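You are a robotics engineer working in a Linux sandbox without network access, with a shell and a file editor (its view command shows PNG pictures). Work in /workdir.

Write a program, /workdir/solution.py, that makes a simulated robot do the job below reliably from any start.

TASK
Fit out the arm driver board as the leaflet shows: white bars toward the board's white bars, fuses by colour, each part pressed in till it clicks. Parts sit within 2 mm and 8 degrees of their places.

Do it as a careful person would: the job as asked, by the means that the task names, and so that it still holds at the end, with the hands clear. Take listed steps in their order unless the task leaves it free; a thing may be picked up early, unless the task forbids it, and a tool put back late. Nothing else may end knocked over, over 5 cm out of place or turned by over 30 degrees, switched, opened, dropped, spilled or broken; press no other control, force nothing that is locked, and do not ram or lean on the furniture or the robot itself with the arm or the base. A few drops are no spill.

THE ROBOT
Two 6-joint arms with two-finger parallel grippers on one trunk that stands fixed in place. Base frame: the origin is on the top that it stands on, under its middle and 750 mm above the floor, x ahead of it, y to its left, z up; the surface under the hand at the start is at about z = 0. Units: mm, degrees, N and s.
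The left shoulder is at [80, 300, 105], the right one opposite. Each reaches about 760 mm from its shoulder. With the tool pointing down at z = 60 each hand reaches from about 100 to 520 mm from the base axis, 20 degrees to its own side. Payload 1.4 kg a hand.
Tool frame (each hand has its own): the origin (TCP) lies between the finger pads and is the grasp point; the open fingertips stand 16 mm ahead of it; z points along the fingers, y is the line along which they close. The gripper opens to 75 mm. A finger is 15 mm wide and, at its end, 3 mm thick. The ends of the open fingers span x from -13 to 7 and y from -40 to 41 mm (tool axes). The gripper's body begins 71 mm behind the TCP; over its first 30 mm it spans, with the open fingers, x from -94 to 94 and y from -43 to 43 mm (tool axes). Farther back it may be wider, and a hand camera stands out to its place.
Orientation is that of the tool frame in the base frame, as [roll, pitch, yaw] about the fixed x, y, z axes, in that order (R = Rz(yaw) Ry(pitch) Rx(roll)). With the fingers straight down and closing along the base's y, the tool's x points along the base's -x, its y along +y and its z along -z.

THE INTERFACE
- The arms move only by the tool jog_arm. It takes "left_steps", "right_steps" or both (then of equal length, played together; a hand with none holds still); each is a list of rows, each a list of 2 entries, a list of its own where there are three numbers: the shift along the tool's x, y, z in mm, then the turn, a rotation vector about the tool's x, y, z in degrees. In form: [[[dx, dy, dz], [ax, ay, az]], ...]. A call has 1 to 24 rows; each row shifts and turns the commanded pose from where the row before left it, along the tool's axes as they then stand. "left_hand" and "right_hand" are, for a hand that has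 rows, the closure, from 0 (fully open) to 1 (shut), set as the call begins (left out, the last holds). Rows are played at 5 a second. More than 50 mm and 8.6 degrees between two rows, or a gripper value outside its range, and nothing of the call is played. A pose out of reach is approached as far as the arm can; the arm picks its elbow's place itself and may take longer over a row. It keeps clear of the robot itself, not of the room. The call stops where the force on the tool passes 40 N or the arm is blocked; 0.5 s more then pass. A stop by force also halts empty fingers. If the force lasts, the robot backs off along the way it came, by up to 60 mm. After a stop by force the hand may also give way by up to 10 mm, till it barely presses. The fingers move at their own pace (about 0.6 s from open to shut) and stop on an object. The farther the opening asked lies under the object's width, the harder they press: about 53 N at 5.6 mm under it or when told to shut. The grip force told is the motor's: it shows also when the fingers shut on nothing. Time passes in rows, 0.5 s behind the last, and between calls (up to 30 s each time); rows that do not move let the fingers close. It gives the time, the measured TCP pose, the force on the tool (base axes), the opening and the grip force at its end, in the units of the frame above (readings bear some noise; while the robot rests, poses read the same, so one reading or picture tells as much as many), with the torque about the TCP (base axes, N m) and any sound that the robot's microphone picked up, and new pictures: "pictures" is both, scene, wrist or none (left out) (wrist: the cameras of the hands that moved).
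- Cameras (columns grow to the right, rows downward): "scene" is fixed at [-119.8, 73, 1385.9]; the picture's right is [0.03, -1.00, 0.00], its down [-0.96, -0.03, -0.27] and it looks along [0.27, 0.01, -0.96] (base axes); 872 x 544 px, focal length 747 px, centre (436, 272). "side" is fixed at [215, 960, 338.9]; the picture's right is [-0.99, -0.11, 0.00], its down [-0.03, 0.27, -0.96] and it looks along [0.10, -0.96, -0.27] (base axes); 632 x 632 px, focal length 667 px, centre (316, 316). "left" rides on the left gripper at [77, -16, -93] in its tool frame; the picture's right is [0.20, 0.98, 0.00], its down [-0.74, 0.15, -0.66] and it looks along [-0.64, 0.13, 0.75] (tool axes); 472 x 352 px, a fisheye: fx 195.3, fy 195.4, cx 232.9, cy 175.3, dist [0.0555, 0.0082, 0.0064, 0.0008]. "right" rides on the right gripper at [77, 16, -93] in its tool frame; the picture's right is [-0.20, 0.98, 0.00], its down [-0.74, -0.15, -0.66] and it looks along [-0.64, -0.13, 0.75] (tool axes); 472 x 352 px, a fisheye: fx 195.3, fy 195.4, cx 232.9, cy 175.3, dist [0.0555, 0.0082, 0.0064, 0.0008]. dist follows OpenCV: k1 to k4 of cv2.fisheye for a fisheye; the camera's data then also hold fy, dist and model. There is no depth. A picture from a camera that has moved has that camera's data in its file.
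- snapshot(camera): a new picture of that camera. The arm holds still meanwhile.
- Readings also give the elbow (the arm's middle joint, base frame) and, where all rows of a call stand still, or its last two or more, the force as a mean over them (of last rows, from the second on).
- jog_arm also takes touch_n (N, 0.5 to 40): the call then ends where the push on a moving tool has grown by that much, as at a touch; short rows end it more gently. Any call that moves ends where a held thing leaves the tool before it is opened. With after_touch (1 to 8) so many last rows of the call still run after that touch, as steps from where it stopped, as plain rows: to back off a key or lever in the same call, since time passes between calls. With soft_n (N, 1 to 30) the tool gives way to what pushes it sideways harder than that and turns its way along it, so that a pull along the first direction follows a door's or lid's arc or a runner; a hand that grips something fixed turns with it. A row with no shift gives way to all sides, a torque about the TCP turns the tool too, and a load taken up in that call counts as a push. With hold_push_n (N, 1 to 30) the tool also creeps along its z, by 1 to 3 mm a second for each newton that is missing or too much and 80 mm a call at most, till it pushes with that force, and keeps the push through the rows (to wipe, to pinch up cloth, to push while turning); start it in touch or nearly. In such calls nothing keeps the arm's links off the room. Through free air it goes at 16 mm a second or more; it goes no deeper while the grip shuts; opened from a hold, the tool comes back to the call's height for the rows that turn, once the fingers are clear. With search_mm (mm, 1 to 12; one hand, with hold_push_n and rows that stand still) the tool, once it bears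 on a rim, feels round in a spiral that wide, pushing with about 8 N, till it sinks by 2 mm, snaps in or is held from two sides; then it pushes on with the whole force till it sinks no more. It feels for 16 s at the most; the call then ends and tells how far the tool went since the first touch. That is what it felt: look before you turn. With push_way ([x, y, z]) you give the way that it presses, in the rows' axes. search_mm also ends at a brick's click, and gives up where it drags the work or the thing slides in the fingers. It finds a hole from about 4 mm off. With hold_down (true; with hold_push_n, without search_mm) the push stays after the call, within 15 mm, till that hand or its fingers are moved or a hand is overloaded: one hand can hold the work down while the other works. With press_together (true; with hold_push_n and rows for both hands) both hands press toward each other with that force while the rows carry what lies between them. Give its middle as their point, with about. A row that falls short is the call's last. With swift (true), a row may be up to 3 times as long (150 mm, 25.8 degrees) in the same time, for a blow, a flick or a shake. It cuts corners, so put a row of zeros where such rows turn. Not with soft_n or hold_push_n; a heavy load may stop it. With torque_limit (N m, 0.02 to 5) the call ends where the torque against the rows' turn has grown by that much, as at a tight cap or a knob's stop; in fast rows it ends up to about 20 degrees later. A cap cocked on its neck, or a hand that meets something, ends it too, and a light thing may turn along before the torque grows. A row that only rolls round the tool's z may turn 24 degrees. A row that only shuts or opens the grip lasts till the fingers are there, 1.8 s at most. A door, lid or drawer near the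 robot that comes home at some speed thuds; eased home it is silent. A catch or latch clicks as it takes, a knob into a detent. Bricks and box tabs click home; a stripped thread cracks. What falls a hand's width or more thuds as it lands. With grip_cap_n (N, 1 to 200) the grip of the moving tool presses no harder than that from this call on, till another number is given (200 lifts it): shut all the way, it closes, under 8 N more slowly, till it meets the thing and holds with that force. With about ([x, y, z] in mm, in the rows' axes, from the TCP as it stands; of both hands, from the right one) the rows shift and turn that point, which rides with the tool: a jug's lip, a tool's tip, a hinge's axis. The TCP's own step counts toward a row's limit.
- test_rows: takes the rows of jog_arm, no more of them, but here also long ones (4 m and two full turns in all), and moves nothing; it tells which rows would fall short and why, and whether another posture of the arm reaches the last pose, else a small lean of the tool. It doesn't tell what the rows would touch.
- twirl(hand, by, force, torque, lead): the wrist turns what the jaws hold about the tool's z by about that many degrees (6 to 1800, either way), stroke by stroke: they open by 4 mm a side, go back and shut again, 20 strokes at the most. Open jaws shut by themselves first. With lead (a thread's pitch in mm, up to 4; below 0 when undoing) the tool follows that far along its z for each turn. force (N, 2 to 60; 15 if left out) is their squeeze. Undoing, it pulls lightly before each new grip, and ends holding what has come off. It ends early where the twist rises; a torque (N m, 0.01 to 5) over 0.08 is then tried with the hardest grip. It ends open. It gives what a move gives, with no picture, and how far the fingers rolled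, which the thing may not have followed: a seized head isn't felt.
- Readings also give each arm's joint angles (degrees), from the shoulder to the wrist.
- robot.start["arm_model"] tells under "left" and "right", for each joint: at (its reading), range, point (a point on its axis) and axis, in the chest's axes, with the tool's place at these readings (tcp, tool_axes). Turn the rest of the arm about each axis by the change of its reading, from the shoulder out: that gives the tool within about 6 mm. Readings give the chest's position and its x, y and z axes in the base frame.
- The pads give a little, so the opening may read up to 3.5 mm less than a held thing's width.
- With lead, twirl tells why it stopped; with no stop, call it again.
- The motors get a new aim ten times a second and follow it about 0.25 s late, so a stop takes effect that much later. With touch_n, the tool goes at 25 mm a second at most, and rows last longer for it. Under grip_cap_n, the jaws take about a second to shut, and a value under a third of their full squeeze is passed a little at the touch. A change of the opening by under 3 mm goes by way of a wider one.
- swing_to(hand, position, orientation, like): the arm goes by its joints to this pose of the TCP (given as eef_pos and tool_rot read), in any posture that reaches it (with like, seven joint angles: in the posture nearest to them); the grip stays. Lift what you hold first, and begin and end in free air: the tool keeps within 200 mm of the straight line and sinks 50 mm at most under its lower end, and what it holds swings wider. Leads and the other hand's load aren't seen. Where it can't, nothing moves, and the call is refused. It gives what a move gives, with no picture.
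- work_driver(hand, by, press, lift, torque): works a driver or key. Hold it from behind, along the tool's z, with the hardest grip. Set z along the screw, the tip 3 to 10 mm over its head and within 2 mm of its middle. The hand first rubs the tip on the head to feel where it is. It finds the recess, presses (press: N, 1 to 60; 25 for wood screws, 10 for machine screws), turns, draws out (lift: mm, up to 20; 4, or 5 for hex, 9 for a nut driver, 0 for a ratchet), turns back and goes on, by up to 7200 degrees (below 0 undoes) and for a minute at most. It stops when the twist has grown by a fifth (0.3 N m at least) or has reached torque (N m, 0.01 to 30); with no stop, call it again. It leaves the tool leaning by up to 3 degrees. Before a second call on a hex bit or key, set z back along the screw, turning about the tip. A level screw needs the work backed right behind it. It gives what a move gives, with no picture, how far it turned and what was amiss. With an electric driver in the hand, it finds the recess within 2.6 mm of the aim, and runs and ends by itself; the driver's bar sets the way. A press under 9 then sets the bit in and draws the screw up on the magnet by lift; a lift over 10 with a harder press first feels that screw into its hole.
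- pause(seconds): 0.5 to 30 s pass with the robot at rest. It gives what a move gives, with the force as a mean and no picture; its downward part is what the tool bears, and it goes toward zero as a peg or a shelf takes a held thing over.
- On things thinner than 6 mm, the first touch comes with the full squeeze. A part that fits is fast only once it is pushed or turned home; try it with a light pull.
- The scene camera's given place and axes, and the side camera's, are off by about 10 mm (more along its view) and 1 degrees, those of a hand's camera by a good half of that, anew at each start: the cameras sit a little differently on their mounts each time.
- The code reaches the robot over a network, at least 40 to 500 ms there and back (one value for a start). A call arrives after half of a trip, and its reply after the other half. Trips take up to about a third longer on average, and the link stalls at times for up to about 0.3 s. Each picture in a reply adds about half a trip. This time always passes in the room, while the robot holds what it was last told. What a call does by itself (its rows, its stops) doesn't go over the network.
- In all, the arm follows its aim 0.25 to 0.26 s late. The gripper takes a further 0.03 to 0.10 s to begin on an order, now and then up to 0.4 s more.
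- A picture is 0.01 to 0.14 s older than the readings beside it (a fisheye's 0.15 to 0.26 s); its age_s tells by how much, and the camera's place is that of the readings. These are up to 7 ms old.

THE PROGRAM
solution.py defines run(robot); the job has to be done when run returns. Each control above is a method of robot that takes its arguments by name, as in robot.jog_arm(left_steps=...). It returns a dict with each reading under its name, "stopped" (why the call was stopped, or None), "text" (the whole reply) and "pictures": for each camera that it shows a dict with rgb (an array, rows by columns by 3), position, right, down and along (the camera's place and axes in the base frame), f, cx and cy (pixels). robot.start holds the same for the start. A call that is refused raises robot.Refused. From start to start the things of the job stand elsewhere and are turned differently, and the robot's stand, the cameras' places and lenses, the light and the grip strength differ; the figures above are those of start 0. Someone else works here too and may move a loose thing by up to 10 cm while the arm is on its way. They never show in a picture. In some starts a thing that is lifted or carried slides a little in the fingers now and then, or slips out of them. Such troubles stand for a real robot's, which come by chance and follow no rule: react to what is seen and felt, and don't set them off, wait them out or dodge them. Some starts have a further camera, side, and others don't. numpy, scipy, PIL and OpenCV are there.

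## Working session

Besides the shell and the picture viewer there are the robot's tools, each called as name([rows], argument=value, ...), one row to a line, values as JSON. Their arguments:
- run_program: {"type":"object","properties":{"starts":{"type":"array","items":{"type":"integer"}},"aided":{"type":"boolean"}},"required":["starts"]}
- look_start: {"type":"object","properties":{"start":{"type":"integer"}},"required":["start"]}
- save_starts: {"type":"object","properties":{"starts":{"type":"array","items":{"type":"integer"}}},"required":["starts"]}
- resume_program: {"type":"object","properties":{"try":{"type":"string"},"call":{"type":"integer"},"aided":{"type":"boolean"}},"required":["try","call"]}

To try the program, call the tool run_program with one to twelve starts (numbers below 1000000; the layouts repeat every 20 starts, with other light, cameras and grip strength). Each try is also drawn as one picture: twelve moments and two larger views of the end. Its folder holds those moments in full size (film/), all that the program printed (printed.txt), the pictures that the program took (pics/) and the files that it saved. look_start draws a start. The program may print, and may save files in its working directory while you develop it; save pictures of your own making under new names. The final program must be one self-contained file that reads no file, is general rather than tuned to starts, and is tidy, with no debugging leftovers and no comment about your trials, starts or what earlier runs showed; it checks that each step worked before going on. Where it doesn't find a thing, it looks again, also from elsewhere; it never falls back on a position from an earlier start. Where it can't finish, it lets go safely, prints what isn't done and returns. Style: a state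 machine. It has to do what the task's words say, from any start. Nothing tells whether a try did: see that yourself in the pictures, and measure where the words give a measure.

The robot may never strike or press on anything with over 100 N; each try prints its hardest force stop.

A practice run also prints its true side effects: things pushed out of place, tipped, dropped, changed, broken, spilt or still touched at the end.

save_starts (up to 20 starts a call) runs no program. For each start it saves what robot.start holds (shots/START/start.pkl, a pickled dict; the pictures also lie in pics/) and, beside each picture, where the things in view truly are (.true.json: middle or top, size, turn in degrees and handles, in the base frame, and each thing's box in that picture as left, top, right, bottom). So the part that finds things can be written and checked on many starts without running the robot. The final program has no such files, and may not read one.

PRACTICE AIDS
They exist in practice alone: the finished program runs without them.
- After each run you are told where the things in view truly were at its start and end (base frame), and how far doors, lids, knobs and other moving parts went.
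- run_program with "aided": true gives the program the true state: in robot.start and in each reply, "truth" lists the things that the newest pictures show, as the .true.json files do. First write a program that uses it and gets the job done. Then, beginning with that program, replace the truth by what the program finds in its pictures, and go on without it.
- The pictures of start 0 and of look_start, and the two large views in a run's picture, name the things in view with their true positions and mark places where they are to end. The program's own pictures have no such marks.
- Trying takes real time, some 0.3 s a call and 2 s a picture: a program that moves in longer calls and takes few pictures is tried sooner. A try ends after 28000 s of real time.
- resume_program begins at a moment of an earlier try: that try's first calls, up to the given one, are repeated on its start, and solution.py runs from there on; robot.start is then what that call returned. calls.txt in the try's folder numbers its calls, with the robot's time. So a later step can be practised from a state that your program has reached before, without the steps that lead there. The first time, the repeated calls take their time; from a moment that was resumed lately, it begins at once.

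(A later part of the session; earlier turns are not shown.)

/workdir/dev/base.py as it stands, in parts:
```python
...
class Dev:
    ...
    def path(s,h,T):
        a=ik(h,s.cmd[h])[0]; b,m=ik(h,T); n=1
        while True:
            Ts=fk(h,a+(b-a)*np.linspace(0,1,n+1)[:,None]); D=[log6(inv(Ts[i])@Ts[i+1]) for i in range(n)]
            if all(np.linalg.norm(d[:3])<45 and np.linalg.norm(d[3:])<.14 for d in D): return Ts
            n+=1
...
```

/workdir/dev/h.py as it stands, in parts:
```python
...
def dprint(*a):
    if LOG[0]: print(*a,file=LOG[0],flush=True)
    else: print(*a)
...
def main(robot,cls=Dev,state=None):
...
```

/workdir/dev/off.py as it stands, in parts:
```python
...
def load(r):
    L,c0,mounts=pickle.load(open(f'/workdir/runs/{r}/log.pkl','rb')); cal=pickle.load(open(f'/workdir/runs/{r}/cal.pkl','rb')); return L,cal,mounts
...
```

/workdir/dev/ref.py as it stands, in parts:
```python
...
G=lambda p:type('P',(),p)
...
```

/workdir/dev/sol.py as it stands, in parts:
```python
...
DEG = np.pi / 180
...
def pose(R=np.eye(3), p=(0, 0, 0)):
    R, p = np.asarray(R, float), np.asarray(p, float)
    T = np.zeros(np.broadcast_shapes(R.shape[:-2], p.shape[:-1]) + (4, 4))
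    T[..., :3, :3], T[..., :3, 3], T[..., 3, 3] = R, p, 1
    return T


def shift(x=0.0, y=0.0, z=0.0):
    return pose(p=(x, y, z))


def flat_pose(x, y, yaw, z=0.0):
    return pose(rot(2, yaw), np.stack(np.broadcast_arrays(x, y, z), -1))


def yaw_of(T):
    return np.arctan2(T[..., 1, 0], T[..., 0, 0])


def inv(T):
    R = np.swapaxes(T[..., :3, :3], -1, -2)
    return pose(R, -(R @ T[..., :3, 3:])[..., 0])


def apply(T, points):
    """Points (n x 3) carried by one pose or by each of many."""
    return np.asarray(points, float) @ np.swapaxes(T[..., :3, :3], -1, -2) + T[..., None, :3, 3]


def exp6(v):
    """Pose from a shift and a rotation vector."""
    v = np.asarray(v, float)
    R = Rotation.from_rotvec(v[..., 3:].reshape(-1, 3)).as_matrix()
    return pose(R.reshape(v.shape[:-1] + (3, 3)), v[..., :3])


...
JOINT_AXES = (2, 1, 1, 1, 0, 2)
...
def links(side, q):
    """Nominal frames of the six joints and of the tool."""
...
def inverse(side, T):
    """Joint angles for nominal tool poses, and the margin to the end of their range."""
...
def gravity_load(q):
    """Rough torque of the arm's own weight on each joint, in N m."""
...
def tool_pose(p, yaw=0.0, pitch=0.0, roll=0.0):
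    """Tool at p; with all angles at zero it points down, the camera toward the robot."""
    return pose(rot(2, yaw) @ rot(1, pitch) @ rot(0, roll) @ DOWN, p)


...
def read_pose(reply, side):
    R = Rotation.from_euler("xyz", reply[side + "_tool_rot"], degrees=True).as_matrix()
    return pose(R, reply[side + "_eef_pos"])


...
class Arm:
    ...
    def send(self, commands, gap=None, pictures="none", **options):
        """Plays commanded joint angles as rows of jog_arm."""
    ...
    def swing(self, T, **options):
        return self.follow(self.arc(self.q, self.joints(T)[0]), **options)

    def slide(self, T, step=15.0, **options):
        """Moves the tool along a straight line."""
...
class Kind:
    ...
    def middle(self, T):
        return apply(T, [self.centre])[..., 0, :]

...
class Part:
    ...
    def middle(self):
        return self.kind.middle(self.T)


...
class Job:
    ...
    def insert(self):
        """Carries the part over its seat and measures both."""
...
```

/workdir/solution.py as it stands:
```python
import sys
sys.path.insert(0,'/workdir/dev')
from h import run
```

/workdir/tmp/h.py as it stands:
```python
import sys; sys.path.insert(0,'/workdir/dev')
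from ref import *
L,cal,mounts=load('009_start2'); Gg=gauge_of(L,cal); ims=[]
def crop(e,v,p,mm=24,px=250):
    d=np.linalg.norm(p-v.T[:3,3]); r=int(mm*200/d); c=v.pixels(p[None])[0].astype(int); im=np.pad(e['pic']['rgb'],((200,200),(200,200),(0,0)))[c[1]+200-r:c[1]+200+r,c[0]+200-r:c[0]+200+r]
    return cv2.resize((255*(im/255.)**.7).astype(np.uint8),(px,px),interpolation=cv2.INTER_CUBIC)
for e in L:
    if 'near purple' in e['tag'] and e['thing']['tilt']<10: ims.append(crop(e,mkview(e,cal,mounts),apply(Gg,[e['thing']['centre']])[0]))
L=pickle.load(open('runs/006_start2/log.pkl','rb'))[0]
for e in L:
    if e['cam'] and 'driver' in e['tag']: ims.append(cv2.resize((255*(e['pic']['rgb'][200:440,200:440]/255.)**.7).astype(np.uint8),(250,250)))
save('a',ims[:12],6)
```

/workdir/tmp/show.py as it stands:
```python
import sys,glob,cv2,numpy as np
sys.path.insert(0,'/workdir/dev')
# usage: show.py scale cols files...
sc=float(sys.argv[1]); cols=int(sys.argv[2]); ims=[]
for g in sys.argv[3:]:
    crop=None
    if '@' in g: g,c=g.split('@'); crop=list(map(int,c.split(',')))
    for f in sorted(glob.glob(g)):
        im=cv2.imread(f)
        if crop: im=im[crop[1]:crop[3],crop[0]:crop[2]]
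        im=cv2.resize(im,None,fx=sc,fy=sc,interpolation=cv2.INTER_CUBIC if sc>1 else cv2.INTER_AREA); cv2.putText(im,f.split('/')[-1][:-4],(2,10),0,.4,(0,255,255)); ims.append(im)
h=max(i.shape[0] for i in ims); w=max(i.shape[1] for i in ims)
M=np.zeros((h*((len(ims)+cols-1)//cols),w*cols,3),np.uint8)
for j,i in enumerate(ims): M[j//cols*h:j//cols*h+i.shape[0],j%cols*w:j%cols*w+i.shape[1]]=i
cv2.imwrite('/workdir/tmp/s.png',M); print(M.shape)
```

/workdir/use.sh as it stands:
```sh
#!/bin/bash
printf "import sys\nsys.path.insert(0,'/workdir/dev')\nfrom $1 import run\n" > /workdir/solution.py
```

View /workdir/tmp/s.png

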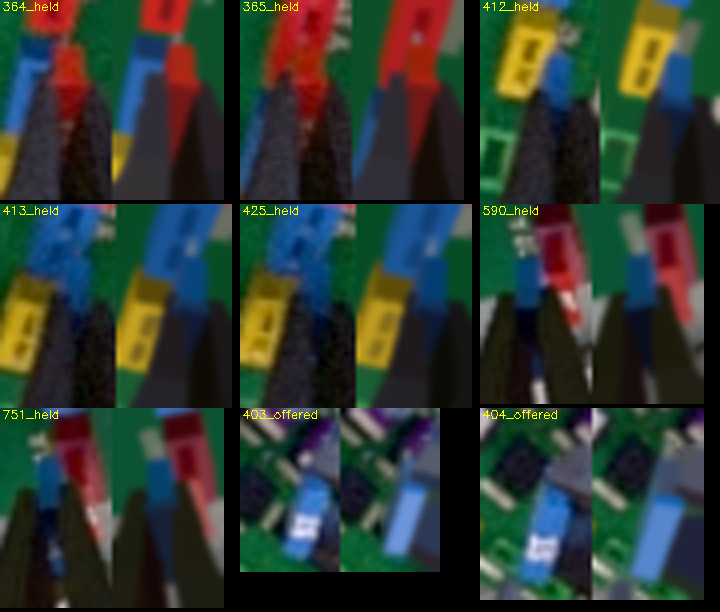

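```bash
cd /workdir && R=runs/019_start2; grep -E ' (both|offered) ' $R/dev.txt | cut -c1-90 | awk 'NR%2==1' | head -26; python3 tmp/show.py 2 2 $R/m/{290,291,292,293,350,403,404}_both.png
```

```text
   291 both d[-1.87  2.9  -4.14  0.54  2.99 -0.92] ag 0.55 ex 698
   292 both d[1.21 1.38 0.62 1.19 2.11 1.87] ag 0.43 ex 332
   350 both d[-1.94 -0.15  5.41 -4.69 -2.19 -0.7 ] ag 0.73 ex 839
   351 both d[-2.03 -0.33  0.72 -1.11  2.34 -1.4 ] ag 0.69 ex 716
   403 both d[ 4.87  2.51  3.55  2.36 -1.75 -1.38] ag 0.57 ex 796
   404 both d[ 6.61  2.77  4.68  1.68 -2.14 -3.92] ag 0.61 ex 574
   577 both d[ 8.57 -2.21  8.88 -3.02 -2.04  2.58] ag 0.77 ex 913
   578 both d[ 1.61 -0.7  -0.18 -1.45 -0.38  1.6 ] ag 0.74 ex 828
   742 both d[-7.02  2.52  6.84  2.72  1.86  2.26] ag 0.74 ex 950
   743 both d[-0.12 -0.15  1.17  0.35  1.42  2.91] ag 0.81 ex 949
   809 both d[-3.64 -0.5   4.86 -2.41  0.73 -1.58] ag 0.70 ex 787
   810 both d[-9.6  -1.7   6.67  1.4   4.02 -0.57] ag 0.71 ex 699
   825 both d[-5.92 -0.88  8.31 -0.89  1.76 -0.9 ] ag 0.70 ex 752
   826 both d[-2.06 -0.96  1.21  0.79  0.66  0.68] ag 0.71 ex 715
   837 both d[-3.55 -0.86  2.67 -2.01  2.1  -2.19] ag 0.72 ex 856
   838 both d[-4.87 -1.88  3.13 -0.71  1.95 -2.16] ag 0.73 ex 881
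   853 both d[ 5.04  0.23  8.32  0.2  -3.44 -1.02] ag 0.67 ex 1430
   854 both d[ 0.95 -0.91  1.24  0.46 -1.42 -1.5 ] ag 0.68 ex 1330
   867 both d[-4.2  -1.89  5.11 -2.55  1.43 -1.61] ag 0.70 ex 761
   868 both d[-0.7  -0.28  0.76  0.85  0.89 -0.5 ] ag 0.71 ex 704
   882 both d[-3.64 -1.14  5.98  0.19  1.32  0.28] ag 0.70 ex 727
   883 both d[-0.81 -1.73  1.24 -1.97  0.2  -1.08] ag 0.70 ex 784
   1202 both d[ 1.28  0.55  3.98 -0.46  0.62  0.41] ag 0.66 ex 1245
   1203 both d[ 6.16  0.96  6.    4.81 -2.68 -5.7 ] ag 0.49 ex 574
   1214 both d[ 0.12  2.57  2.64  0.85  0.51 -1.39] ag 0.74 ex 1478
   1215 both d[-0.08 -0.78 -0.59 -2.49  0.63  1.59] ag 0.63 ex 1059
(720, 1320, 3)
```

View /workdir/tmp/s.png

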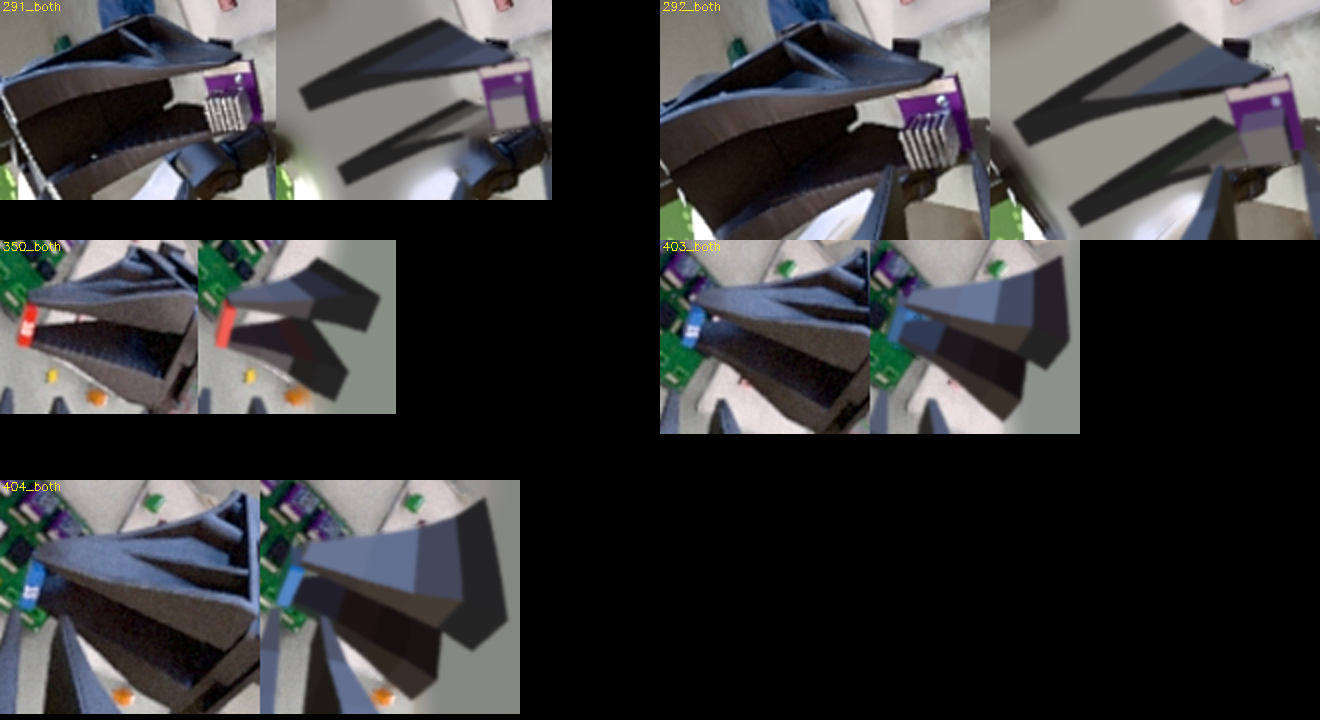

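```bash
cd /workdir && R=runs/019_start2; awk '/^\[/{if(s!="")print h,s; s=""; h=$1" "$5} /trim/{gsub(/.*\[/,"");gsub(/\].*/,""); split($0,a," "); s=s sprintf("(%.1f %.1f %.1f)",a[1],a[2],a[3])}' $R/dev.txt | grep align | sed -n 1,20p | cut -c1-170; python3 - <<'EOF'
import pickle
V,tr,F=pickle.load(open('/workdir/runs/019_start2/log.pkl','rb'))
v=[v for v in V if v['n']==403][0]; print([t for t in v['truth'] if 'blue fuse' in t['name']]); print(v['pic'].keys())
EOF
```

```text
[170 align (0.9 0.0 1.0)(-1.5 -0.6 0.5)(-1.1 -0.8 0.1)(-0.1 -0.0 0.1)
[180 align (-0.5 0.5 -0.6)(-0.7 0.3 -0.6)(-0.4 -0.1 -0.6)
[198 align (0.0 3.0 0.4)(0.1 0.5 0.5)(0.1 -0.6 0.6)(0.2 -1.6 0.6)(0.2 0.7 0.6)(-0.0 0.3 0.6)
[219 align (0.5 1.7 0.3)(1.7 1.0 0.3)(1.6 -0.2 0.3)(0.8 -0.5 0.3)(-1.1 -0.9 0.3)(0.2 -1.7 0.3)(0.9 -0.8 0.2)(1.5 -0.7 0.3)
[234 align (-1.1 -0.0 -0.1)(-0.4 -0.9 -0.4)(1.7 -0.1 -0.5)(0.4 0.3 -0.6)
[244 align (-0.7 0.2 0.5)(-1.2 0.3 0.7)(0.8 0.3 0.9)(1.2 0.5 0.9)(0.1 0.8 0.9)(-2.2 0.1 1.0)(-2.9 -0.7 0.9)(1.2 -0.6 1.0)
[269 align (-1.7 -0.6 -0.6)(-1.0 -1.1 -0.8)(-0.7 -0.5 -0.9)(0.1 -0.2 -1.0)
[304 align (0.1 -0.7 0.4)(0.7 -2.0 0.4)(-0.0 -0.6 0.5)(-1.9 -0.7 0.5)(-1.3 -0.8 0.5)(0.5 -0.8 0.5)(0.5 -0.5 0.5)
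[364 align (-1.5 1.0 -0.4)(0.0 0.3 -0.5)
[412 align (0.2 -0.5 -0.5)(1.0 -0.9 -0.8)(1.5 -0.8 -0.9)(1.4 -0.6 -0.9)(1.4 -0.7 -1.0)(1.3 -0.5 -1.0)(1.2 -0.1 -0.9)(1.2 -0.1 -1.0)
[427 align (-0.9 0.7 0.5)(-1.2 1.3 0.5)(-1.3 0.9 0.5)(-1.3 1.0 0.5)(-1.2 1.0 0.5)(-1.2 0.7 0.5)(-1.1 0.7 0.5)(-1.1 0.6 0.6)
[442 align (1.0 -0.0 -0.4)(1.7 -0.4 -0.8)(1.6 -0.4 -0.8)(1.6 -0.8 -0.9)(1.7 -1.1 -0.8)(1.7 -0.9 -0.8)(1.7 -0.5 -0.9)(1.7 -0.7 -0.8)
[457 align (0.5 -1.4 0.2)(0.1 1.3 0.4)(-0.7 1.5 0.5)(-0.2 0.7 0.6)(-0.1 0.8 0.6)(-0.1 0.7 0.5)(0.0 0.8 0.5)(-0.0 0.7 0.5)
[471 align (0.6 -0.0 -0.5)(-0.2 -0.8 -0.5)(-0.8 -0.9 -0.8)(0.1 -0.1 -0.8)
[481 align (-1.0 -1.1 0.5)(-0.8 -1.2 0.5)(-0.7 -1.0 0.6)(-0.6 -0.9 0.6)(-0.5 -0.7 0.6)(-0.3 -0.5 0.7)
[493 align (0.4 -1.0 -0.4)(0.6 -1.1 -0.4)(0.7 -0.7 -0.4)(0.4 -0.6 -0.4)
[503 align (-0.5 -1.3 0.2)(-0.3 -1.0 0.6)(-0.2 -0.6 0.7)(0.1 -0.3 0.8)
[513 align (0.1 -1.4 -0.4)(0.3 -1.5 -0.4)(0.3 -1.1 -0.5)(0.5 -0.8 -0.6)(0.4 -0.6 -0.6)
[524 align (-0.9 -1.4 0.4)(-2.1 0.8 0.5)(-2.0 1.6 0.5)(-1.9 1.4 0.6)(-1.3 1.3 0.7)(-1.2 1.1 0.8)(-1.1 0.8 0.8)(-0.9 0.6 0.8)
[539 align (1.6 0.2 -0.1)(2.0 0.2 -0.1)(0.5 -0.2 -0.2)
[{'name': 'blue fuse', 'centre': [295.0, 78.0, 238.0], 'size': [19.0, 5.0, 19.0], 'yaw': -146.0, 'tilt': 41, 'foot_top_z': [226.0, 251.0]}]
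dict_keys(['position', 'right', 'down', 'along', 'f', 'cx', 'cy', 'fy', 'dist', 'model', 'age_s'])
```

```bash
cd /workdir && for r in 012 013 014 015 016; do echo == $r; grep -v '^\[' runs/${r}_start2/printed.txt | cut -c1-120 | head -22; done
```

```text
== 012
resumed 39 173.2 173.2
right held [   2.3    -0.     32.    127.28 -127.28   -0.  ] [   0.32    0.14   32.95 -124.8   125.85   -5.74]
   40 held d[ 0.02  0.06  0.21  0.65 -0.46 -0.39] ag 0.90 ex 1016
   40 board d[ 0.63 -0.75  1.16 -0.46 -0.3   0.15] ag 0.72 ex 9126
  40 look rel[-5.49  6.4  44.04  2.87  0.91 -0.83] cmd-act[ 0.72 -0.12 -2.26] F[-8.1 -5.1 -3.2] M[ 0.01 -0.08 -0.08] gap
   41 held d[-0.05 -0.22  0.6   0.06 -0.17 -0.16] ag 0.90 ex 932
   41 board d[ 0.01 -0.9  -0.07 -0.24 -0.4  -0.28] ag 0.71 ex 8891
  41 look rel[-0.98 -2.39 20.34 -0.5  -0.05  0.68] cmd-act[ 1.98 -2.55 -9.01] F[-2.9 -0.7  0.5] M[-0.09 -0.04 -0.03] gap
   42 held d[-0.04 -0.2   0.16 -0.41  0.03  0.04] ag 0.89 ex 948
   42 board d[-0.   -0.    0.33 -0.14 -0.1   0.14] ag 0.70 ex 8945
  42 look rel[-1.57  0.02 11.75 -0.3  -0.25  0.  ] cmd-act[ 3.39 -3.76  5.53] F[5.9 4.5 1.6] M[-0.03  0.06  0.03] gap 15
  43 h9.0 rel[-0.09 -1.12  6.56 -0.43 -0.44  0.07] cmd-act[ 3.98 -4.48  7.1 ] F[7.5 4.7 1.9] M[ 0.    0.06 -0.05] gap 15
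  44 h7.5 rel[ 0.05 -1.13  6.41 -0.28 -0.23  0.26] cmd-act[ 1.91 -0.94  6.72] F[5.5 5.6 2.1] M[-0.09 -0.03 -0.02] gap 15
  45 h6.0 rel[ 0.22 -0.96  6.29 -0.01 -0.06  0.27] cmd-act[ 4.39 -2.44  4.35] F[6.2 5.3 2. ] M[-0.01  0.05  0.09] gap 15
  46 h4.5 rel[-0.24 -0.78  6.01 -0.2   0.04 -0.01] cmd-act[  0.12  -0.85 -13.47] F[1.3 1.4 5. ] M[-0.09 -0.05  0.08] gap
  47 h3.0 rel[ 0.28 -0.76  5.54 -0.19  0.02 -0.07] cmd-act[  2.03  -5.23 -15.47] F[2.4 2.2 6.2] M[-0.06  0.   -0.07] gap
  48 h1.5 rel[ 0.3  -0.61  5.37 -0.14  0.05  0.11] cmd-act[ -1.85  -0.86 -16.85] F[2.6 1.5 6.7] M[-0.04  0.06 -0.06] gap
  49 h0.0 rel[ 0.42 -0.64  5.31 -0.14  0.04  0.25] cmd-act[ -1.63   0.76 -18.34] F[5.9 1.4 9.6] M[-0.02  0.09  0.12] gap
  50 h-1.5 rel[ 0.42 -0.73  5.07 -0.07  0.1   0.15] cmd-act[ -1.54   0.74 -19.61] F[ 6.7  2.5 10.3] M[-0.03  0.07  0.09]
  51 h-3.0 rel[ 0.42 -0.73  4.88 -0.07  0.1   0.15] cmd-act[ -1.59   0.71 -20.91] F[ 6.1  1.1 10.2] M[-0.02  0.05  0.09]
  52 h-4.5 rel[ 0.33 -0.74  4.67 -0.07  0.1   0.05] cmd-act[ -1.64   0.6  -22.2 ] F[ 7.3  2.5 11.9] M[-0.06  0.09  0.04]
  53 h-6.0 rel[ 0.26 -0.66  4.62 -0.06  0.11  0.05] cmd-act[ -1.77   0.5  -23.65] F[ 5.3  1.1 11.3] M[-0.08  0.07  0.09]
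== 013
resumed 39 173.2 173.2
right held [   2.3    -0.     32.    127.28 -127.28   -0.  ] [   0.32    0.14   32.95 -124.8   125.85   -5.74]
   40 held d[ 0.01  0.06  0.07  0.42 -0.38 -0.65] ag 0.89 ex 1023
   40 board d[ 0.63 -0.74  1.17 -0.45 -0.3   0.15] ag 0.72 ex 9054
  40 look rel[-5.5   6.41 43.9   2.62  1.01 -1.08] cmd-act[ 0.72 -0.12 -2.26] F[-8.1 -5.1 -3.2] M[ 0.01 -0.08 -0.08] gap
   41 held d[ 0.02 -0.18  0.38 -0.1  -0.22 -0.15] ag 0.89 ex 969
   41 board d[-0.24 -0.79 -0.12 -0.31 -0.38 -0.19] ag 0.70 ex 8672
  41 look rel[-1.62 -1.7  22.31 -0.52  0.13  0.71] cmd-act[  1.1   -3.3  -11.09] F[-0.1  1.2  2. ] M[-0.1  -0.01 -0.04] 
   42 held d[-0.06 -0.37  0.35 -0.64  0.03  0.13] ag 0.89 ex 924
   42 board d[-0.12 -0.05 -0.1  -0.15 -0.11  0.09] ag 0.69 ex 8611
  42 look rel[-0.49 -1.27  8.94 -0.87 -0.45 -0.19] cmd-act[ 3.82 -3.3   6.78] F[6.3 4.7 1.4] M[-0.03  0.06  0.03] gap 15
  43 h6 rel[-0.05 -0.9   6.83 -0.25 -0.06 -0.1 ] cmd-act[ 4.13 -4.08  5.57] F[6.3 3.3 1.5] M[ 0.03  0.01 -0.06] gap 15.7
  44 push 8 rel[-0.13 -0.93  5.93  0.77  0.97  0.2 ] cmd-act[ 4.81 -3.7   6.41] F[5.5 2.9 8.7] M[-0.07  0.07 -0.06] gap 
   ! 45 heard : snap
  45 push 12 rel[-0.23  0.    1.43  1.08  1.64  0.25] cmd-act[ 4.11 -3.3  10.91] F[ 4.1  3.1 10.8] M[-0.17 -0.02 -0.04] 
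  46 push 16 rel[-0.25 -0.18  0.85  1.6   2.22  0.21] cmd-act[ 4.63 -3.07 11.48] F[ 3.   1.5 15.2] M[-0.27 -0.12 -0.02] 
  47 push 20 rel[-0.31 -0.24  0.41  1.81  2.6   0.19] cmd-act[ 4.83 -2.94 11.91] F[ 2.4  1.1 20.8] M[-0.34 -0.15 -0.01] 
  48 push 25 rel[-1.11 -1.33 -0.31  2.02  3.19  0.36] cmd-act[ 5.95 -3.6  12.64] F[ 1.8 -0.3 25.3] M[-0.37 -0.22  0.  ] 
  49 push 30 rel[-0.26 -2.73 -2.1   1.73  3.4   0.34] cmd-act[ 7.32 -2.82 14.44] F[ 1.7 -0.9 30.3] M[-0.49 -0.26 -0.03] 
   50 held d[ 0.15 -0.06 -0.05 -0.44 -0.31  0.23] ag 0.90 ex 932
   50 board d[ 0.14 -3.58 -3.65 -0.6  -0.75 -0.08] ag 0.67 ex 8151
  50 look rel[-0.42  0.47  1.98  1.65  3.83  0.75] cmd-act[ 7.32 -2.91 14.45] F[-0.1 -1.3 30. ] M[-0.42 -0.28 -0.05] gap
== 014
resumed 39 173.2 173.2
right held [   2.3    -0.     32.    127.28 -127.28   -0.  ] [   0.32    0.14   32.95 -124.8   125.85   -5.74]
  40 look rel[-5.69  6.57 43.21  2.9   0.93 -1.01] cmd-act[ 0.91  0.   -1.15] F[-7.8 -4.8 -3.2] M[ 0.01 -0.08 -0.09] gap
  41 look rel[-1.1  -2.15 21.57 -0.52 -0.27  0.65] cmd-act[  1.16  -3.24 -10.88] F[0.1 1.3 2. ] M[-0.1  -0.01 -0.04] gap
  43 look rel[ 3.38 -2.72  8.62 -0.99 -0.57  0.1 ] cmd-act[ 2.96 -1.98  4.98] F[6.6 5.3 2.4] M[-0.12 -0.01 -0.05] gap 15
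  44 push rel[ 2.73 -4.39  6.45 -0.34  1.85 -0.13] cmd-act[ 5.08 -1.6   7.11] F[ 3.2  1.9 14. ] M[-0.01 -0.19 -0.06] gap
  45 look rel[ 3.62 -2.91  7.61 -0.85  1.99 -0.54] cmd-act[ 4.98 -1.6   7.11] F[ 4.1  0.8 13.7] M[ 0.01 -0.15 -0.08] gap
  48 look rel[ 0.01  1.98  8.42 -0.04 -0.19 -0.11] cmd-act[ -2.06   2.5  -13.73] F[ 1.7 -0.4  3. ] M[0.01 0.07 0.03] gap
   ! 49 heard : snap
  49 push rel[-0.06  0.1   1.49  0.17  0.29 -0.15] cmd-act[-0.03  2.41 -6.81] F[ 5.5  1.4 15.2] M[-0.23 -0.13  0.02] gap
  50 look rel[-0.09  0.37  2.2   0.2   0.58 -0.09] cmd-act[-0.02  2.41 -6.83] F[ 5.2  1.3 14.9] M[-0.19 -0.14  0.04] gap
   ! 52 heard : pop
  53 look rel[ 1.95 -2.85  8.19 -0.32 -0.1   0.53] cmd-act[  0.99  -2.17 -10.96] F[0.5 1.3 2.9] M[-0.08  0.01 -0.04] gap
  54 push rel[-0.22 -3.53  6.04 -0.58  1.76  0.39] cmd-act[ 1.36 -3.36 -8.78] F[ 4.7  2.6 12.9] M[-0.18  0.12  0.04] gap
  55 look rel[ 0.42 -2.91  6.91 -1.18  1.82  0.25] cmd-act[ 1.46 -3.45 -8.77] F[ 5.2  2.3 13. ] M[-0.16  0.13  0.  ] gap
   ! 56 the right tool went since the first touch : [-0.2, -0.6, -0.1]
  56 search rel[ 0.35 -3.68  6.88 -2.32  3.23  0.04] cmd-act[ 1.71 -2.76 -8.63] F[-2.6 -2.3  7.6] M[ 0.02  0.09 -0.03] g
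  57 look rel[ 0.26 -3.81  6.92 -2.54  3.26 -0.2 ] cmd-act[ 1.71 -2.75 -8.53] F[-2.6 -2.8  7.6] M[ 0.01  0.11 -0.01] gap
  58 open rel[-0.3  -1.42 -0.14 -2.36  2.76 -0.16] cmd-act[-0.69 -3.16 -1.48] F[ 1.6 -0.4  7.4] M[ 0.11  0.07 -0.03] gap
== 015
resumed 39 173.2 173.2
dir 1.0 0.7 2 lag [0.213 1.503 0.634 1.172 0.969 0.857] [-0.282 -1.16  -1.724 -0.646 -0.487 -0.548]
   err [ 0.006  0.197  0.145 -1.56  -0.001 -0.132]
   err [-0.043  0.017 -0.259 -1.202 -0.038  0.148]
   err [-0.069  0.098  0.086 -1.009  0.252  0.104]
   err [ 0.057 -0.229  0.688 -1.328  0.127 -0.093]
dir -1.0 0.7 2 lag [-0.282 -1.16  -1.724 -0.646 -0.487 -0.548] [0.213 1.503 0.634 1.172 0.969 0.857]
   err [ 0.314  0.644 -1.016 -1.189 -0.23  -0.066]
   err [-0.042 -0.357  0.103 -1.127  0.042  0.052]
   err [ 0.09   0.201  0.221 -0.902  0.202 -0.029]
   err [-0.101 -0.115  0.144 -1.167 -0.034  0.044]
dir 1.0 0.35 1 lag [0.213 1.503 0.634 1.172 0.969 0.857] [-0.282 -1.16  -1.724 -0.646 -0.487 -0.548]
   err [ 0.319 -0.07   0.597 -1.248 -0.056 -0.11 ]
   err [ 0.132  0.265 -0.037 -0.982  0.276  0.027]
   err [ 0.078  0.347 -0.034 -0.92  -0.093  0.07 ]
   err [-0.247  0.121 -0.097 -1.224  0.159  0.287]
dir 1.0 1.2 4 lag [0.213 1.503 0.634 1.172 0.969 0.857] [-0.282 -1.16  -1.724 -0.646 -0.487 -0.548]
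   err [-0.09   0.114  0.219 -1.54   0.259  0.166]
   err [ 0.119 -0.203  0.441 -1.49  -0.076 -0.2  ]
   err [-0.079  0.431 -0.393 -0.994  0.1    0.204]
   err [ 0.11   0.678 -0.736 -0.877 -0.083 -0.152]
step [ 0.031  0.058 -0.076  0.022 -0.005  0.069]
== 016
resumed 39 173.2 173.2
  40 look rel[-0.75  0.1  34.19  0.97 -0.17 -1.52] F[-7.5 -4.7 -3. ]
TARGET 0 0
  41 look rel[-0.56 -0.82 13.07  0.5   0.18  0.45] F[6.2 4.9 1.2]
      trim 0 [1.75 0.12] -0.4450145007224097
      trim 1 [-1.07 -1.75] -0.5467067446601338
      trim 2 [1.26 0.97] -0.22857651548579355
      trim 3 [-0.37 -0.89] 0.10294706584359797
      trim 4 [0.28 0.29] 0.3696286730912643
      trim 5 [-1.14 -0.18] -0.08903733246234628
  49 look rel[ 0.2  -1.86  4.84 -0.9  -0.84 -0.36] F[-3.6 -3.1  0.7]
  50 push rel[-0.8  -2.35  3.53 -0.47  0.51 -0.58] F[ 5.4  2.3 16.1]
TARGET 1 0
  53 look rel[ 1.03  0.78 12.59  0.56  0.72  0.15] F[7.1 5.  1.6]
      trim 0 [0.31 0.99] -0.13754515074168094
      trim 1 [-0.01  1.72] -0.5816683635716591
      trim 2 [-0.76 -0.89] 0.2429247480613579
      trim 3 [0.37 0.43] -0.1747501604588901
      trim 4 [1.42 0.66] -0.08346306878333469
      trim 5 [-1.29 -1.11] 0.26561871613587534
  61 look rel[ 0.2  -1.33  4.8  -0.85  0.22 -0.1 ] F[-6.5 -3.4  0.7]
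  62 push rel[-0.77 -2.15  3.63 -0.9   1.5  -0.4 ] F[ 7.   1.6 16.4]
```

```bash
cd /workdir && export OMP_NUM_THREADS=1 OPENBLAS_NUM_THREADS=1 && cat > tmp/k1.py <<'EOF'
import sys; sys.path.insert(0,'dev')
from h import *
V,tr,F=pickle.load(open('runs/019_start2/log.pkl','rb'))
def jac(side,q):
    fr=links(side,q); p=fr[-1][:3,3]; ax=[fr[j][:3,JOINT_AXES[j]] for j in range(6)]
    return np.array([np.r_[np.cross(a,p-fr[j][:3,3])/1000,a] for j,a in enumerate(ax)])
cmd={}; D={'left':[],'right':[]}
for n,name,k,r in tr:
    if name=='swing_to': cmd[k['hand']]=pose(Rotation.from_euler('xyz',k['orientation'],True).as_matrix(),k['position']); continue
    side='left' if 'left_steps' in k else 'right'
    if r['stopped'] or 'hold_push_n' in k or cmd.get(side) is None: cmd[side]=None; continue
    for s,a in k[side+'_steps']: cmd[side]=cmd[side]@exp6(np.r_[s,np.array(a)*DEG])
    q=inverse(side,read_pose(r,side))[0]; c=inverse(side,cmd[side])[0]
    tau=jac(side,q)@np.r_[r[side+'_force'],r[side+'_wrist_torque']]
    D[side].append(np.r_[(c-q)/DEG,tau,gravity_load(q)])
for side in D:
    A=np.array(D[side]); print(side,len(A))
    for j in range(6):
        X=np.c_[A[:,j],A[:,12+j],np.ones(len(A))]; w=np.linalg.lstsq(X,A[:,6+j],rcond=None)[0]
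        print(j,'tau per deg %.3f grav %.3f const %.3f  res %.3f sd %.3f'%(*w,np.std(A[:,6+j]-X@w),np.std(A[:,6+j])),'lag pct',np.percentile(A[:,j],[5,25,50,75,95]))
print(tr[400][3]['text'])
EOF
python3 tmp/k1.py
```

```text
left 597
0 tau per deg -0.635 grav 0.000 const -0.032  res 0.417 sd 0.490 lag pct [-0.64 -0.35 -0.04  0.3   0.63]
1 tau per deg -0.094 grav 0.025 const -0.323  res 0.783 sd 0.790 lag pct [-1.53 -0.77  0.62  0.94  1.52]
2 tau per deg -1.209 grav -0.154 const 0.989  res 0.758 sd 1.334 lag pct [-1.41 -0.7   0.43  0.88  1.32]
3 tau per deg 0.217 grav -0.519 const 0.484  res 0.865 sd 0.898 lag pct [-1.43 -1.01 -0.51  0.51  1.07]
4 tau per deg -0.040 grav 0.113 const 0.016  res 0.165 sd 0.170 lag pct [-1.16 -0.65  0.33  0.69  1.06]
5 tau per deg -0.069 grav 0.425 const -0.010  res 0.151 sd 0.162 lag pct [-1.22 -0.66  0.06  0.67  1.13]
right 663
0 tau per deg -0.439 grav 0.000 const 0.017  res 0.330 sd 0.373 lag pct [-0.6  -0.34 -0.04  0.3   0.6 ]
1 tau per deg -0.153 grav 0.006 const -0.226  res 0.520 sd 0.537 lag pct [-1.27 -0.72  0.58  0.87  1.33]
2 tau per deg -0.664 grav -0.311 const 1.676  res 0.777 sd 1.040 lag pct [-1.36 -0.86  0.58  0.93  1.85]
3 tau per deg 0.128 grav -0.086 const 0.173  res 0.645 sd 0.657 lag pct [-1.62 -1.09 -0.62  0.64  1.01]
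4 tau per deg 0.019 grav 0.153 const 0.013  res 0.163 sd 0.164 lag pct [-1.64 -0.52  0.04  0.59  0.98]
5 tau per deg -0.049 grav 1.269 const -0.009  res 0.106 sd 0.113 lag pct [-0.91 -0.53  0.11  0.56  1.07]
time_s: 1232.0
left_eef_pos: [254.8, 486.6, 172.2]
left_tool_rot: [178.2, 22.7, -139.0]
left_force: [0.5, 1.4, 0.8]
left_mean force: [0.51, 1.06, 0.48]
left_wrist_torque: [-0.01, -0.01, -0.06]
left_finger_gap: 11.2
left_gripper_force: 0.1
left_joint angles: [-42.8, -11.0, 0.0, 104.1, 64.2, 91.2, -1.6]
left_elbow: [38.0, 278.8, 364.0]
right_eef_pos: [304.2, 60.5, 246.7]
right_tool_rot: [151.4, -35.8, 139.6]
right_force: [-5.1, -3.9, -4.3]
right_mean force: [-5.09, -2.87, -3.67]
right_wrist_torque: [-0.02, -0.08, -0.03]
right_finger_gap: 17.1
right_gripper_force: 58.1
right_joint angles: [37.8, 12.8, 0.0, 81.1, 59.0, 53.1, 96.8]
right_elbow: [121.8, -251.9, 362.1]
right joints allow a turn about the tool's z of: [20.0, -220.0]
chest position: [0.1, 0.1, 105.0]
chest axes: [[1.0, 0.0, 0.0], [0.0, 1.0, 0.0], [0.0, 0.0, 1.0]]
```

```bash
cd /workdir && cat > dev/x4.py <<'EOF'
from h import *
def jac(side,q):
    fr=links(side,q); p=fr[-1][:3,3]; ax=[fr[j][:3,JOINT_AXES[j]] for j in range(6)]
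    return np.array([np.r_[np.cross(a,p-fr[j][:3,3])/1000,a] for j,a in enumerate(ax)])
class X(Dev):
    def survey(s):
        arm=s.arms[1]; D=[]
        def log(tag):
            r=arm.reply; W=np.r_[r['right_mean force'] if 'right_mean force' in r else r['right_force'],r['right_wrist_torque']]
            D.append((tag,arm.command.copy(),arm.q.copy(),W)); dprint(tag,(arm.command-arm.q)/DEG,arm.T[:3,3],W)
        T=tool_pose((185,-160,100),45*DEG); arm.swing(T,gap=0); arm.slide(shift(z=-60)@T)
        for z in (-75,-90,-105):
            arm.slide(shift(z=z)@T,still=3,free=False); log('z%d'%z)
        base=arm.command.copy()
        for j,a in ((3,4),(4,4),(5,4),(0,1),(1,1.5),(2,1.5)):
            for sg in (1,.5,-1,-.5):
                arm.send([base+np.eye(6)[j]*a*sg*DEG]*4); log('j%d %+.1f'%(j,a*sg))
        pickle.dump(D,open('k.pkl','wb')); arm.slide(T)
def run(robot): main(robot,X)
EOF
./use.sh x4
```

```text
(no output)
```

run_program(starts=[2], aided=true)

```text
start 2: the program ran to its end; ended at 53 s after 32 calls; force stops 0; side effects: none; picture: runs/020_start2/film.png
truly, at the start (base frame, mm): arm driver board middle [313.0, -55.0, 13.0], turned -100.0 degrees; purple driver module middle [337.0, 58.0, 12.0], turned -91.0 degrees; purple driver module middle [180.0, -68.0, 14.0], turned -137.0 degrees; purple driver module middle [311.0, 299.0, 18.0], turned -180.0 degrees; purple driver module middle [260.0, 193.0, 19.0], turned 169.0 degrees; black processor module middle [476.0, 144.0, 12.0], turned -119.0 degrees; blue display module middle [422.0, 348.0, 13.0], turned -17.0 degrees; orange relay middle [480.0, -14.0, 17.0], turned 120.0 degrees; green terminal plug middle [444.0, -206.0, 16.0], turned -13.0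 degrees; orange relay middle [191.0, -355.0, 17.0], turned 115.0 degrees; green terminal plug middle [326.0, -397.0, 16.0], turned -90.0 degrees; red fuse middle [235.0, -342.0, 6.0], turned 83.0 degrees; blue fuse middle [217.0, -427.0, 11.0], turned 90.0 degrees; yellow fuse middle [185.0, -250.0, 2.0], turned 38.0 degrees; fuses and relays tray middle [360.0, -325.0, 21.0], turned -90.0 degrees; modules tray middle [360.0, 225.0, 21.0], turned -90.0 degrees
truly, at the end (base frame, mm): arm driver board middle [313.0, -55.0, 13.0], turned -100.0 degrees; purple driver module middle [337.0, 58.0, 12.0], turned -91.0 degrees; purple driver module middle [180.0, -68.0, 14.0], turned -137.0 degrees; purple driver module middle [311.0, 299.0, 18.0], turned -180.0 degrees; purple driver module middle [260.0, 193.0, 19.0], turned 169.0 degrees; black processor module middle [476.0, 144.0, 12.0], turned -119.0 degrees; blue display module middle [422.0, 348.0, 13.0], turned -17.0 degrees; orange relay middle [480.0, -14.0, 17.0], turned 120.0 degrees; green terminal plug middle [444.0, -206.0, 16.0], turned -13.0 degrees; orange relay middle [191.0, -355.0, 17.0], turned 115.0 degrees; green terminal plug middle [326.0, -397.0, 16.0], turned -90.0 degrees; red fuse middle [235.0, -342.0, 6.0], turned 83.0 degrees; blue fuse middle [217.0, -427.0, 11.0], turned 90.0 degrees; yellow fuse middle [185.0, -250.0, 2.0], turned 38.0 degrees; modules tray middle [360.0, 225.0, 21.0], turned -90.0 degrees; blue t-shirt middle [311.0, 522.0, 28.0], its own corners (two of the hem, then the upper outer ends) [[252.0, 470.0, 2.0], [290.0, 558.0, 1.0], [369.0, 458.0, 1.0], [327.0, 475.0, 37.0]], the middle of its top edge [335.0, 485.0, 29.0], 22% lying open
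32 calls, cpu 2; 0 setbacks:
```

```bash
cd /workdir; cat runs/020_start2/dev.txt | cut -c1-150
```

```text
[0 0s cpu 1] start 
[2 2s cpu 1] survey 
z-75 [-0.32  0.56  0.82 -0.67  0.63  0.62] [ 185.92 -158.27   25.38] [-0.8   0.96  2.22 -0.12  0.04 -0.07]
z-90 [-0.16  1.19  1.53 -2.51 -0.59  0.27] [ 185.19 -160.59   15.83] [-0.5   1.92  9.77 -0.04  0.   -0.04]
z-105 [ 0.37  3.08  3.49 -6.38  0.91 -1.06] [ 184.26 -160.     15.33] [ 1.41 -0.81 23.73 -0.12  0.03  0.01]
j3 +4.0 [ 0.41  3.02  3.54 -2.57  1.1  -1.2 ] [ 184.46 -160.98   15.44] [ 2.09  0.12 23.89  0.02  0.03  0.09]
j3 +2.0 [ 0.4   3.08  3.45 -4.44  1.   -1.19] [ 184.26 -160.69   15.24] [ 1.9  -0.3  24.81 -0.02  0.06  0.05]
j3 -4.0 [  0.28   3.21   3.35 -10.17   0.82  -0.97] [ 183.96 -159.41   15.13] [ 1.39 -1.18 27.91 -0.12  0.12  0.03]
j3 -2.0 [ 0.35  3.18  3.37 -8.25  0.81 -1.04] [ 183.96 -159.8    15.13] [ 1.19 -0.73 27.42 -0.08  0.08  0.06]
j4 +4.0 [ 0.4   3.18  3.4  -6.49  4.7  -1.09] [ 183.37 -160.3    15.44] [ 3.54 -2.22 25.72 -0.13  0.03  0.01]
j4 +2.0 [ 0.38  3.18  3.45 -6.43  2.81 -1.07] [ 183.86 -160.1    15.54] [ 2.51 -1.25 25.49 -0.11  0.    0.03]
j4 -4.0 [ 0.09  3.26  3.37 -6.19 -2.17 -0.48] [ 185.43 -160.6    15.32] [ 0.04 -0.17 24.52  0.02  0.12  0.13]
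j4 -2.0 [ 0.05  3.23  3.41 -6.3  -0.28 -0.44] [ 184.94 -160.5    15.43] [ 0.37 -0.51 24.74 -0.04  0.06  0.06]
j5 +4.0 [ 0.19  3.22  3.41 -6.32  0.69  0.72] [ 184.57 -160.41   15.43] [ 0.32  0.71 24.29 -0.11  0.05 -0.07]
j5 +2.0 [ 0.05  3.11  3.41 -6.32  0.79 -1.14] [ 184.27 -160.31   15.13] [ 0.77 -1.34 25.83 -0.02  0.03  0.08]
j5 -4.0 [ 0.19  3.16  3.4  -6.38  1.93 -2.28] [ 184.23 -160.39   15.24] [ 1.15 -1.6  25.9  -0.02  0.05  0.1 ]
j5 -2.0 [ 0.12  3.17  3.41 -6.4   1.93 -0.41] [ 184.14 -160.29   15.34] [ 0.14 -1.29 25.26 -0.05 -0.01 -0.01]
j0 +1.0 [ 0.6   3.22  3.42 -6.44  2.02  0.42] [ 183.65 -160.     15.53] [ 1.91 -1.93 23.95 -0.1   0.07 -0.04]
j0 +0.5 [ 0.11  3.33  3.34 -6.36  2.03  0.31] [ 183.75 -160.1    15.53] [ 1.15 -1.08 24.37 -0.08  0.02 -0.05]
j0 -1.0 [-0.4   3.15  3.49 -6.38  1.32 -0.08] [ 185.23 -160.69   15.53] [-0.37  0.81 25.52 -0.11  0.02  0.01]
j0 -0.5 [-0.1   3.16  3.48 -6.38  1.32 -0.09] [ 184.74 -160.29   15.53] [ 0.21 -0.44 24.55 -0.06 -0.05 -0.01]
j1 +1.5 [ 0.22  4.08  3.46 -6.38  1.38 -0.11] [ 183.76 -160.78   13.76] [ 0.51 -2.14 27.98  0.03 -0.01 -0.05]
j1 +0.8 [ 0.24  3.3   3.51 -6.41  1.38 -0.03] [ 183.86 -160.68   13.86] [ 0.12 -1.38 26.13  0.03 -0.07 -0.03]
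j1 -1.5 [ 0.27  2.34  2.94 -5.91  1.26 -0.06] [ 184.04 -160.11   15.42] [ 2.44  0.03 21.23 -0.11  0.06  0.02]
j1 -0.8 [ 0.28  3.1   2.92 -5.91  1.26 -0.07] [ 184.03 -160.21   15.42] [ 1.6  -0.68 22.95 -0.06  0.06 -0.03]
j2 +1.5 [ 0.23  3.29  4.09 -5.93  1.4  -0.11] [ 182.25 -162.59   12.77] [ 1.47 -0.37 27.38 -0.03  0.01  0.  ]
j2 +0.8 [ 0.24  3.43  3.64 -5.97  1.33 -0.03] [ 183.34 -161.     14.14] [ 0.77 -0.41 26.84 -0.02  0.01 -0.07]
j2 -1.5 [ 0.31  2.95  2.22 -6.61  1.31  0.  ] [ 184.55 -159.89   15.83] [-1.61 -2.55 21.   -0.07  0.   -0.01]
j2 -0.8 [ 0.22  2.99  2.91 -6.59  1.31 -0.11] [ 184.26 -159.89   15.74] [ 0.36 -0.73 22.03 -0.11 -0.03 -0.07]
```

```bash
cd /workdir && export OMP_NUM_THREADS=1 OPENBLAS_NUM_THREADS=1 && cat > tmp/k2.py <<'EOF'
import sys; sys.path.insert(0,'dev')
from h import *
V,tr,F=pickle.load(open(sys.argv[1]+'/log.pkl','rb')); tags=sys.argv[2].split(','); zmin=float(sys.argv[3])
VN={v['n']:v for v in V}
bt=[t for t in V[-1]['truth']+V[20]['truth'] if t['name']=='arm driver board'][0]
B=[f[3] for f in F if f[1]=='board'][0]; G=B@inv(flat_pose(*bt['centre'][:2],yaw_of(B))); print(G[:3,3],yaw_of(B)/DEG,bt['yaw'])
for n,tag,name,T,T0 in F:
    if tag not in tags: continue
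    k=KINDS[name]; T=T0 if tag=='both' else T; m=k.middle(T)
    if m[2]<zmin: continue
    c=[np.array(t['centre']) for t in VN[n]['truth'] if name in t['name'].replace('terminal ','') and 'board' not in t['name'] and 'tray' not in t['name']]
    if not c: continue
    c=apply(G,[min(c,key=lambda c:np.linalg.norm(c-m))])[0]; ray=m-VN[n]['T'][:3,3]; ray/=np.linalg.norm(ray); e=m-c
    print(n,tag,name,VN[n]['side'][0],m.round(),'err',e.round(1),'ray %.1f lat %.1f'%(e@ray,np.linalg.norm(e-ray*(e@ray))))
EOF
python3 tmp/k2.py runs/019_start2 held 100
```

```text
[-1.26  1.97 -0.7 ] -98.61554990479304 -100.0
289 held driver l [183. -19. 214.] err [ 1.3 -4.6 -0.3] ray 3.6 lat 3.1
300 held driver r [181. -17. 215.] err [ 0.9 -4.4  0.2] ray -3.8 lat 2.5
348 held red fuse r [206.  50. 224.] err [ 0.2 -2.7 -0.8] ray -0.0 lat 2.8
362 held red fuse l [208.  55. 230.] err [ 0.2 -0.8  2.8] ray -1.3 lat 2.6
401 held blue fuse r [294.  79. 234.] err [ 0.4 -0.7 -3.6] ray 3.3 lat 1.5
410 held blue fuse l [295.  87. 244.] err [0.8 6.6 7.7] ray -10.2 lat 0.3
575 held blue fuse l [259. -44. 172.] err [ 1.7  0.4 -1.1] ray 0.5 lat 2.0
588 held blue fuse r [262. -50. 179.] err [ 2.1 -5.2  4.5] ray -7.0 lat 1.7
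740 held blue fuse l [272. -18. 196.] err [ 1.1 -0.2 -1. ] ray 1.0 lat 1.1
749 held blue fuse r [273. -23. 201.] err [ 1.2 -6.1  5.2] ray -7.8 lat 2.2
807 held yellow fuse r [190.   6. 189.] err [ 0.3 -3.  -1.3] ray -0.1 lat 3.3
823 held yellow fuse r [264.  78. 150.] err [ 0.  -1.3 -0.2] ray -0.3 lat 1.3
835 held yellow fuse r [244.   1. 197.] err [ 0.4 -2.4 -0.7] ray -0.4 lat 2.5
852 held yellow fuse r [282. 152. 124.] err [-2.3 -1.9 -0.5] ray 0.9 lat 2.9
865 held yellow fuse r [280.  57. 149.] err [ 0.7 -1.1 -0.1] ray -0.5 lat 1.3
880 held yellow fuse r [282.  61. 146.] err [-0.1 -1.2  0. ] ray -0.5 lat 1.1
891 held yellow fuse l [281.  67. 148.] err [1.  2.9 5.9] ray -6.4 lat 1.7
1201 held relay l [ 279. -117.  238.] err [ 7.1  1.7 -8.8] ray -7.3 lat 8.8
1213 held relay l [185. -72. 181.] err [ 2.4  3.  -7.7] ray -5.7 lat 6.4
1222 held relay r [183. -73. 178.] err [ 2.7  0.9 -7. ] ray 6.5 lat 3.9
```

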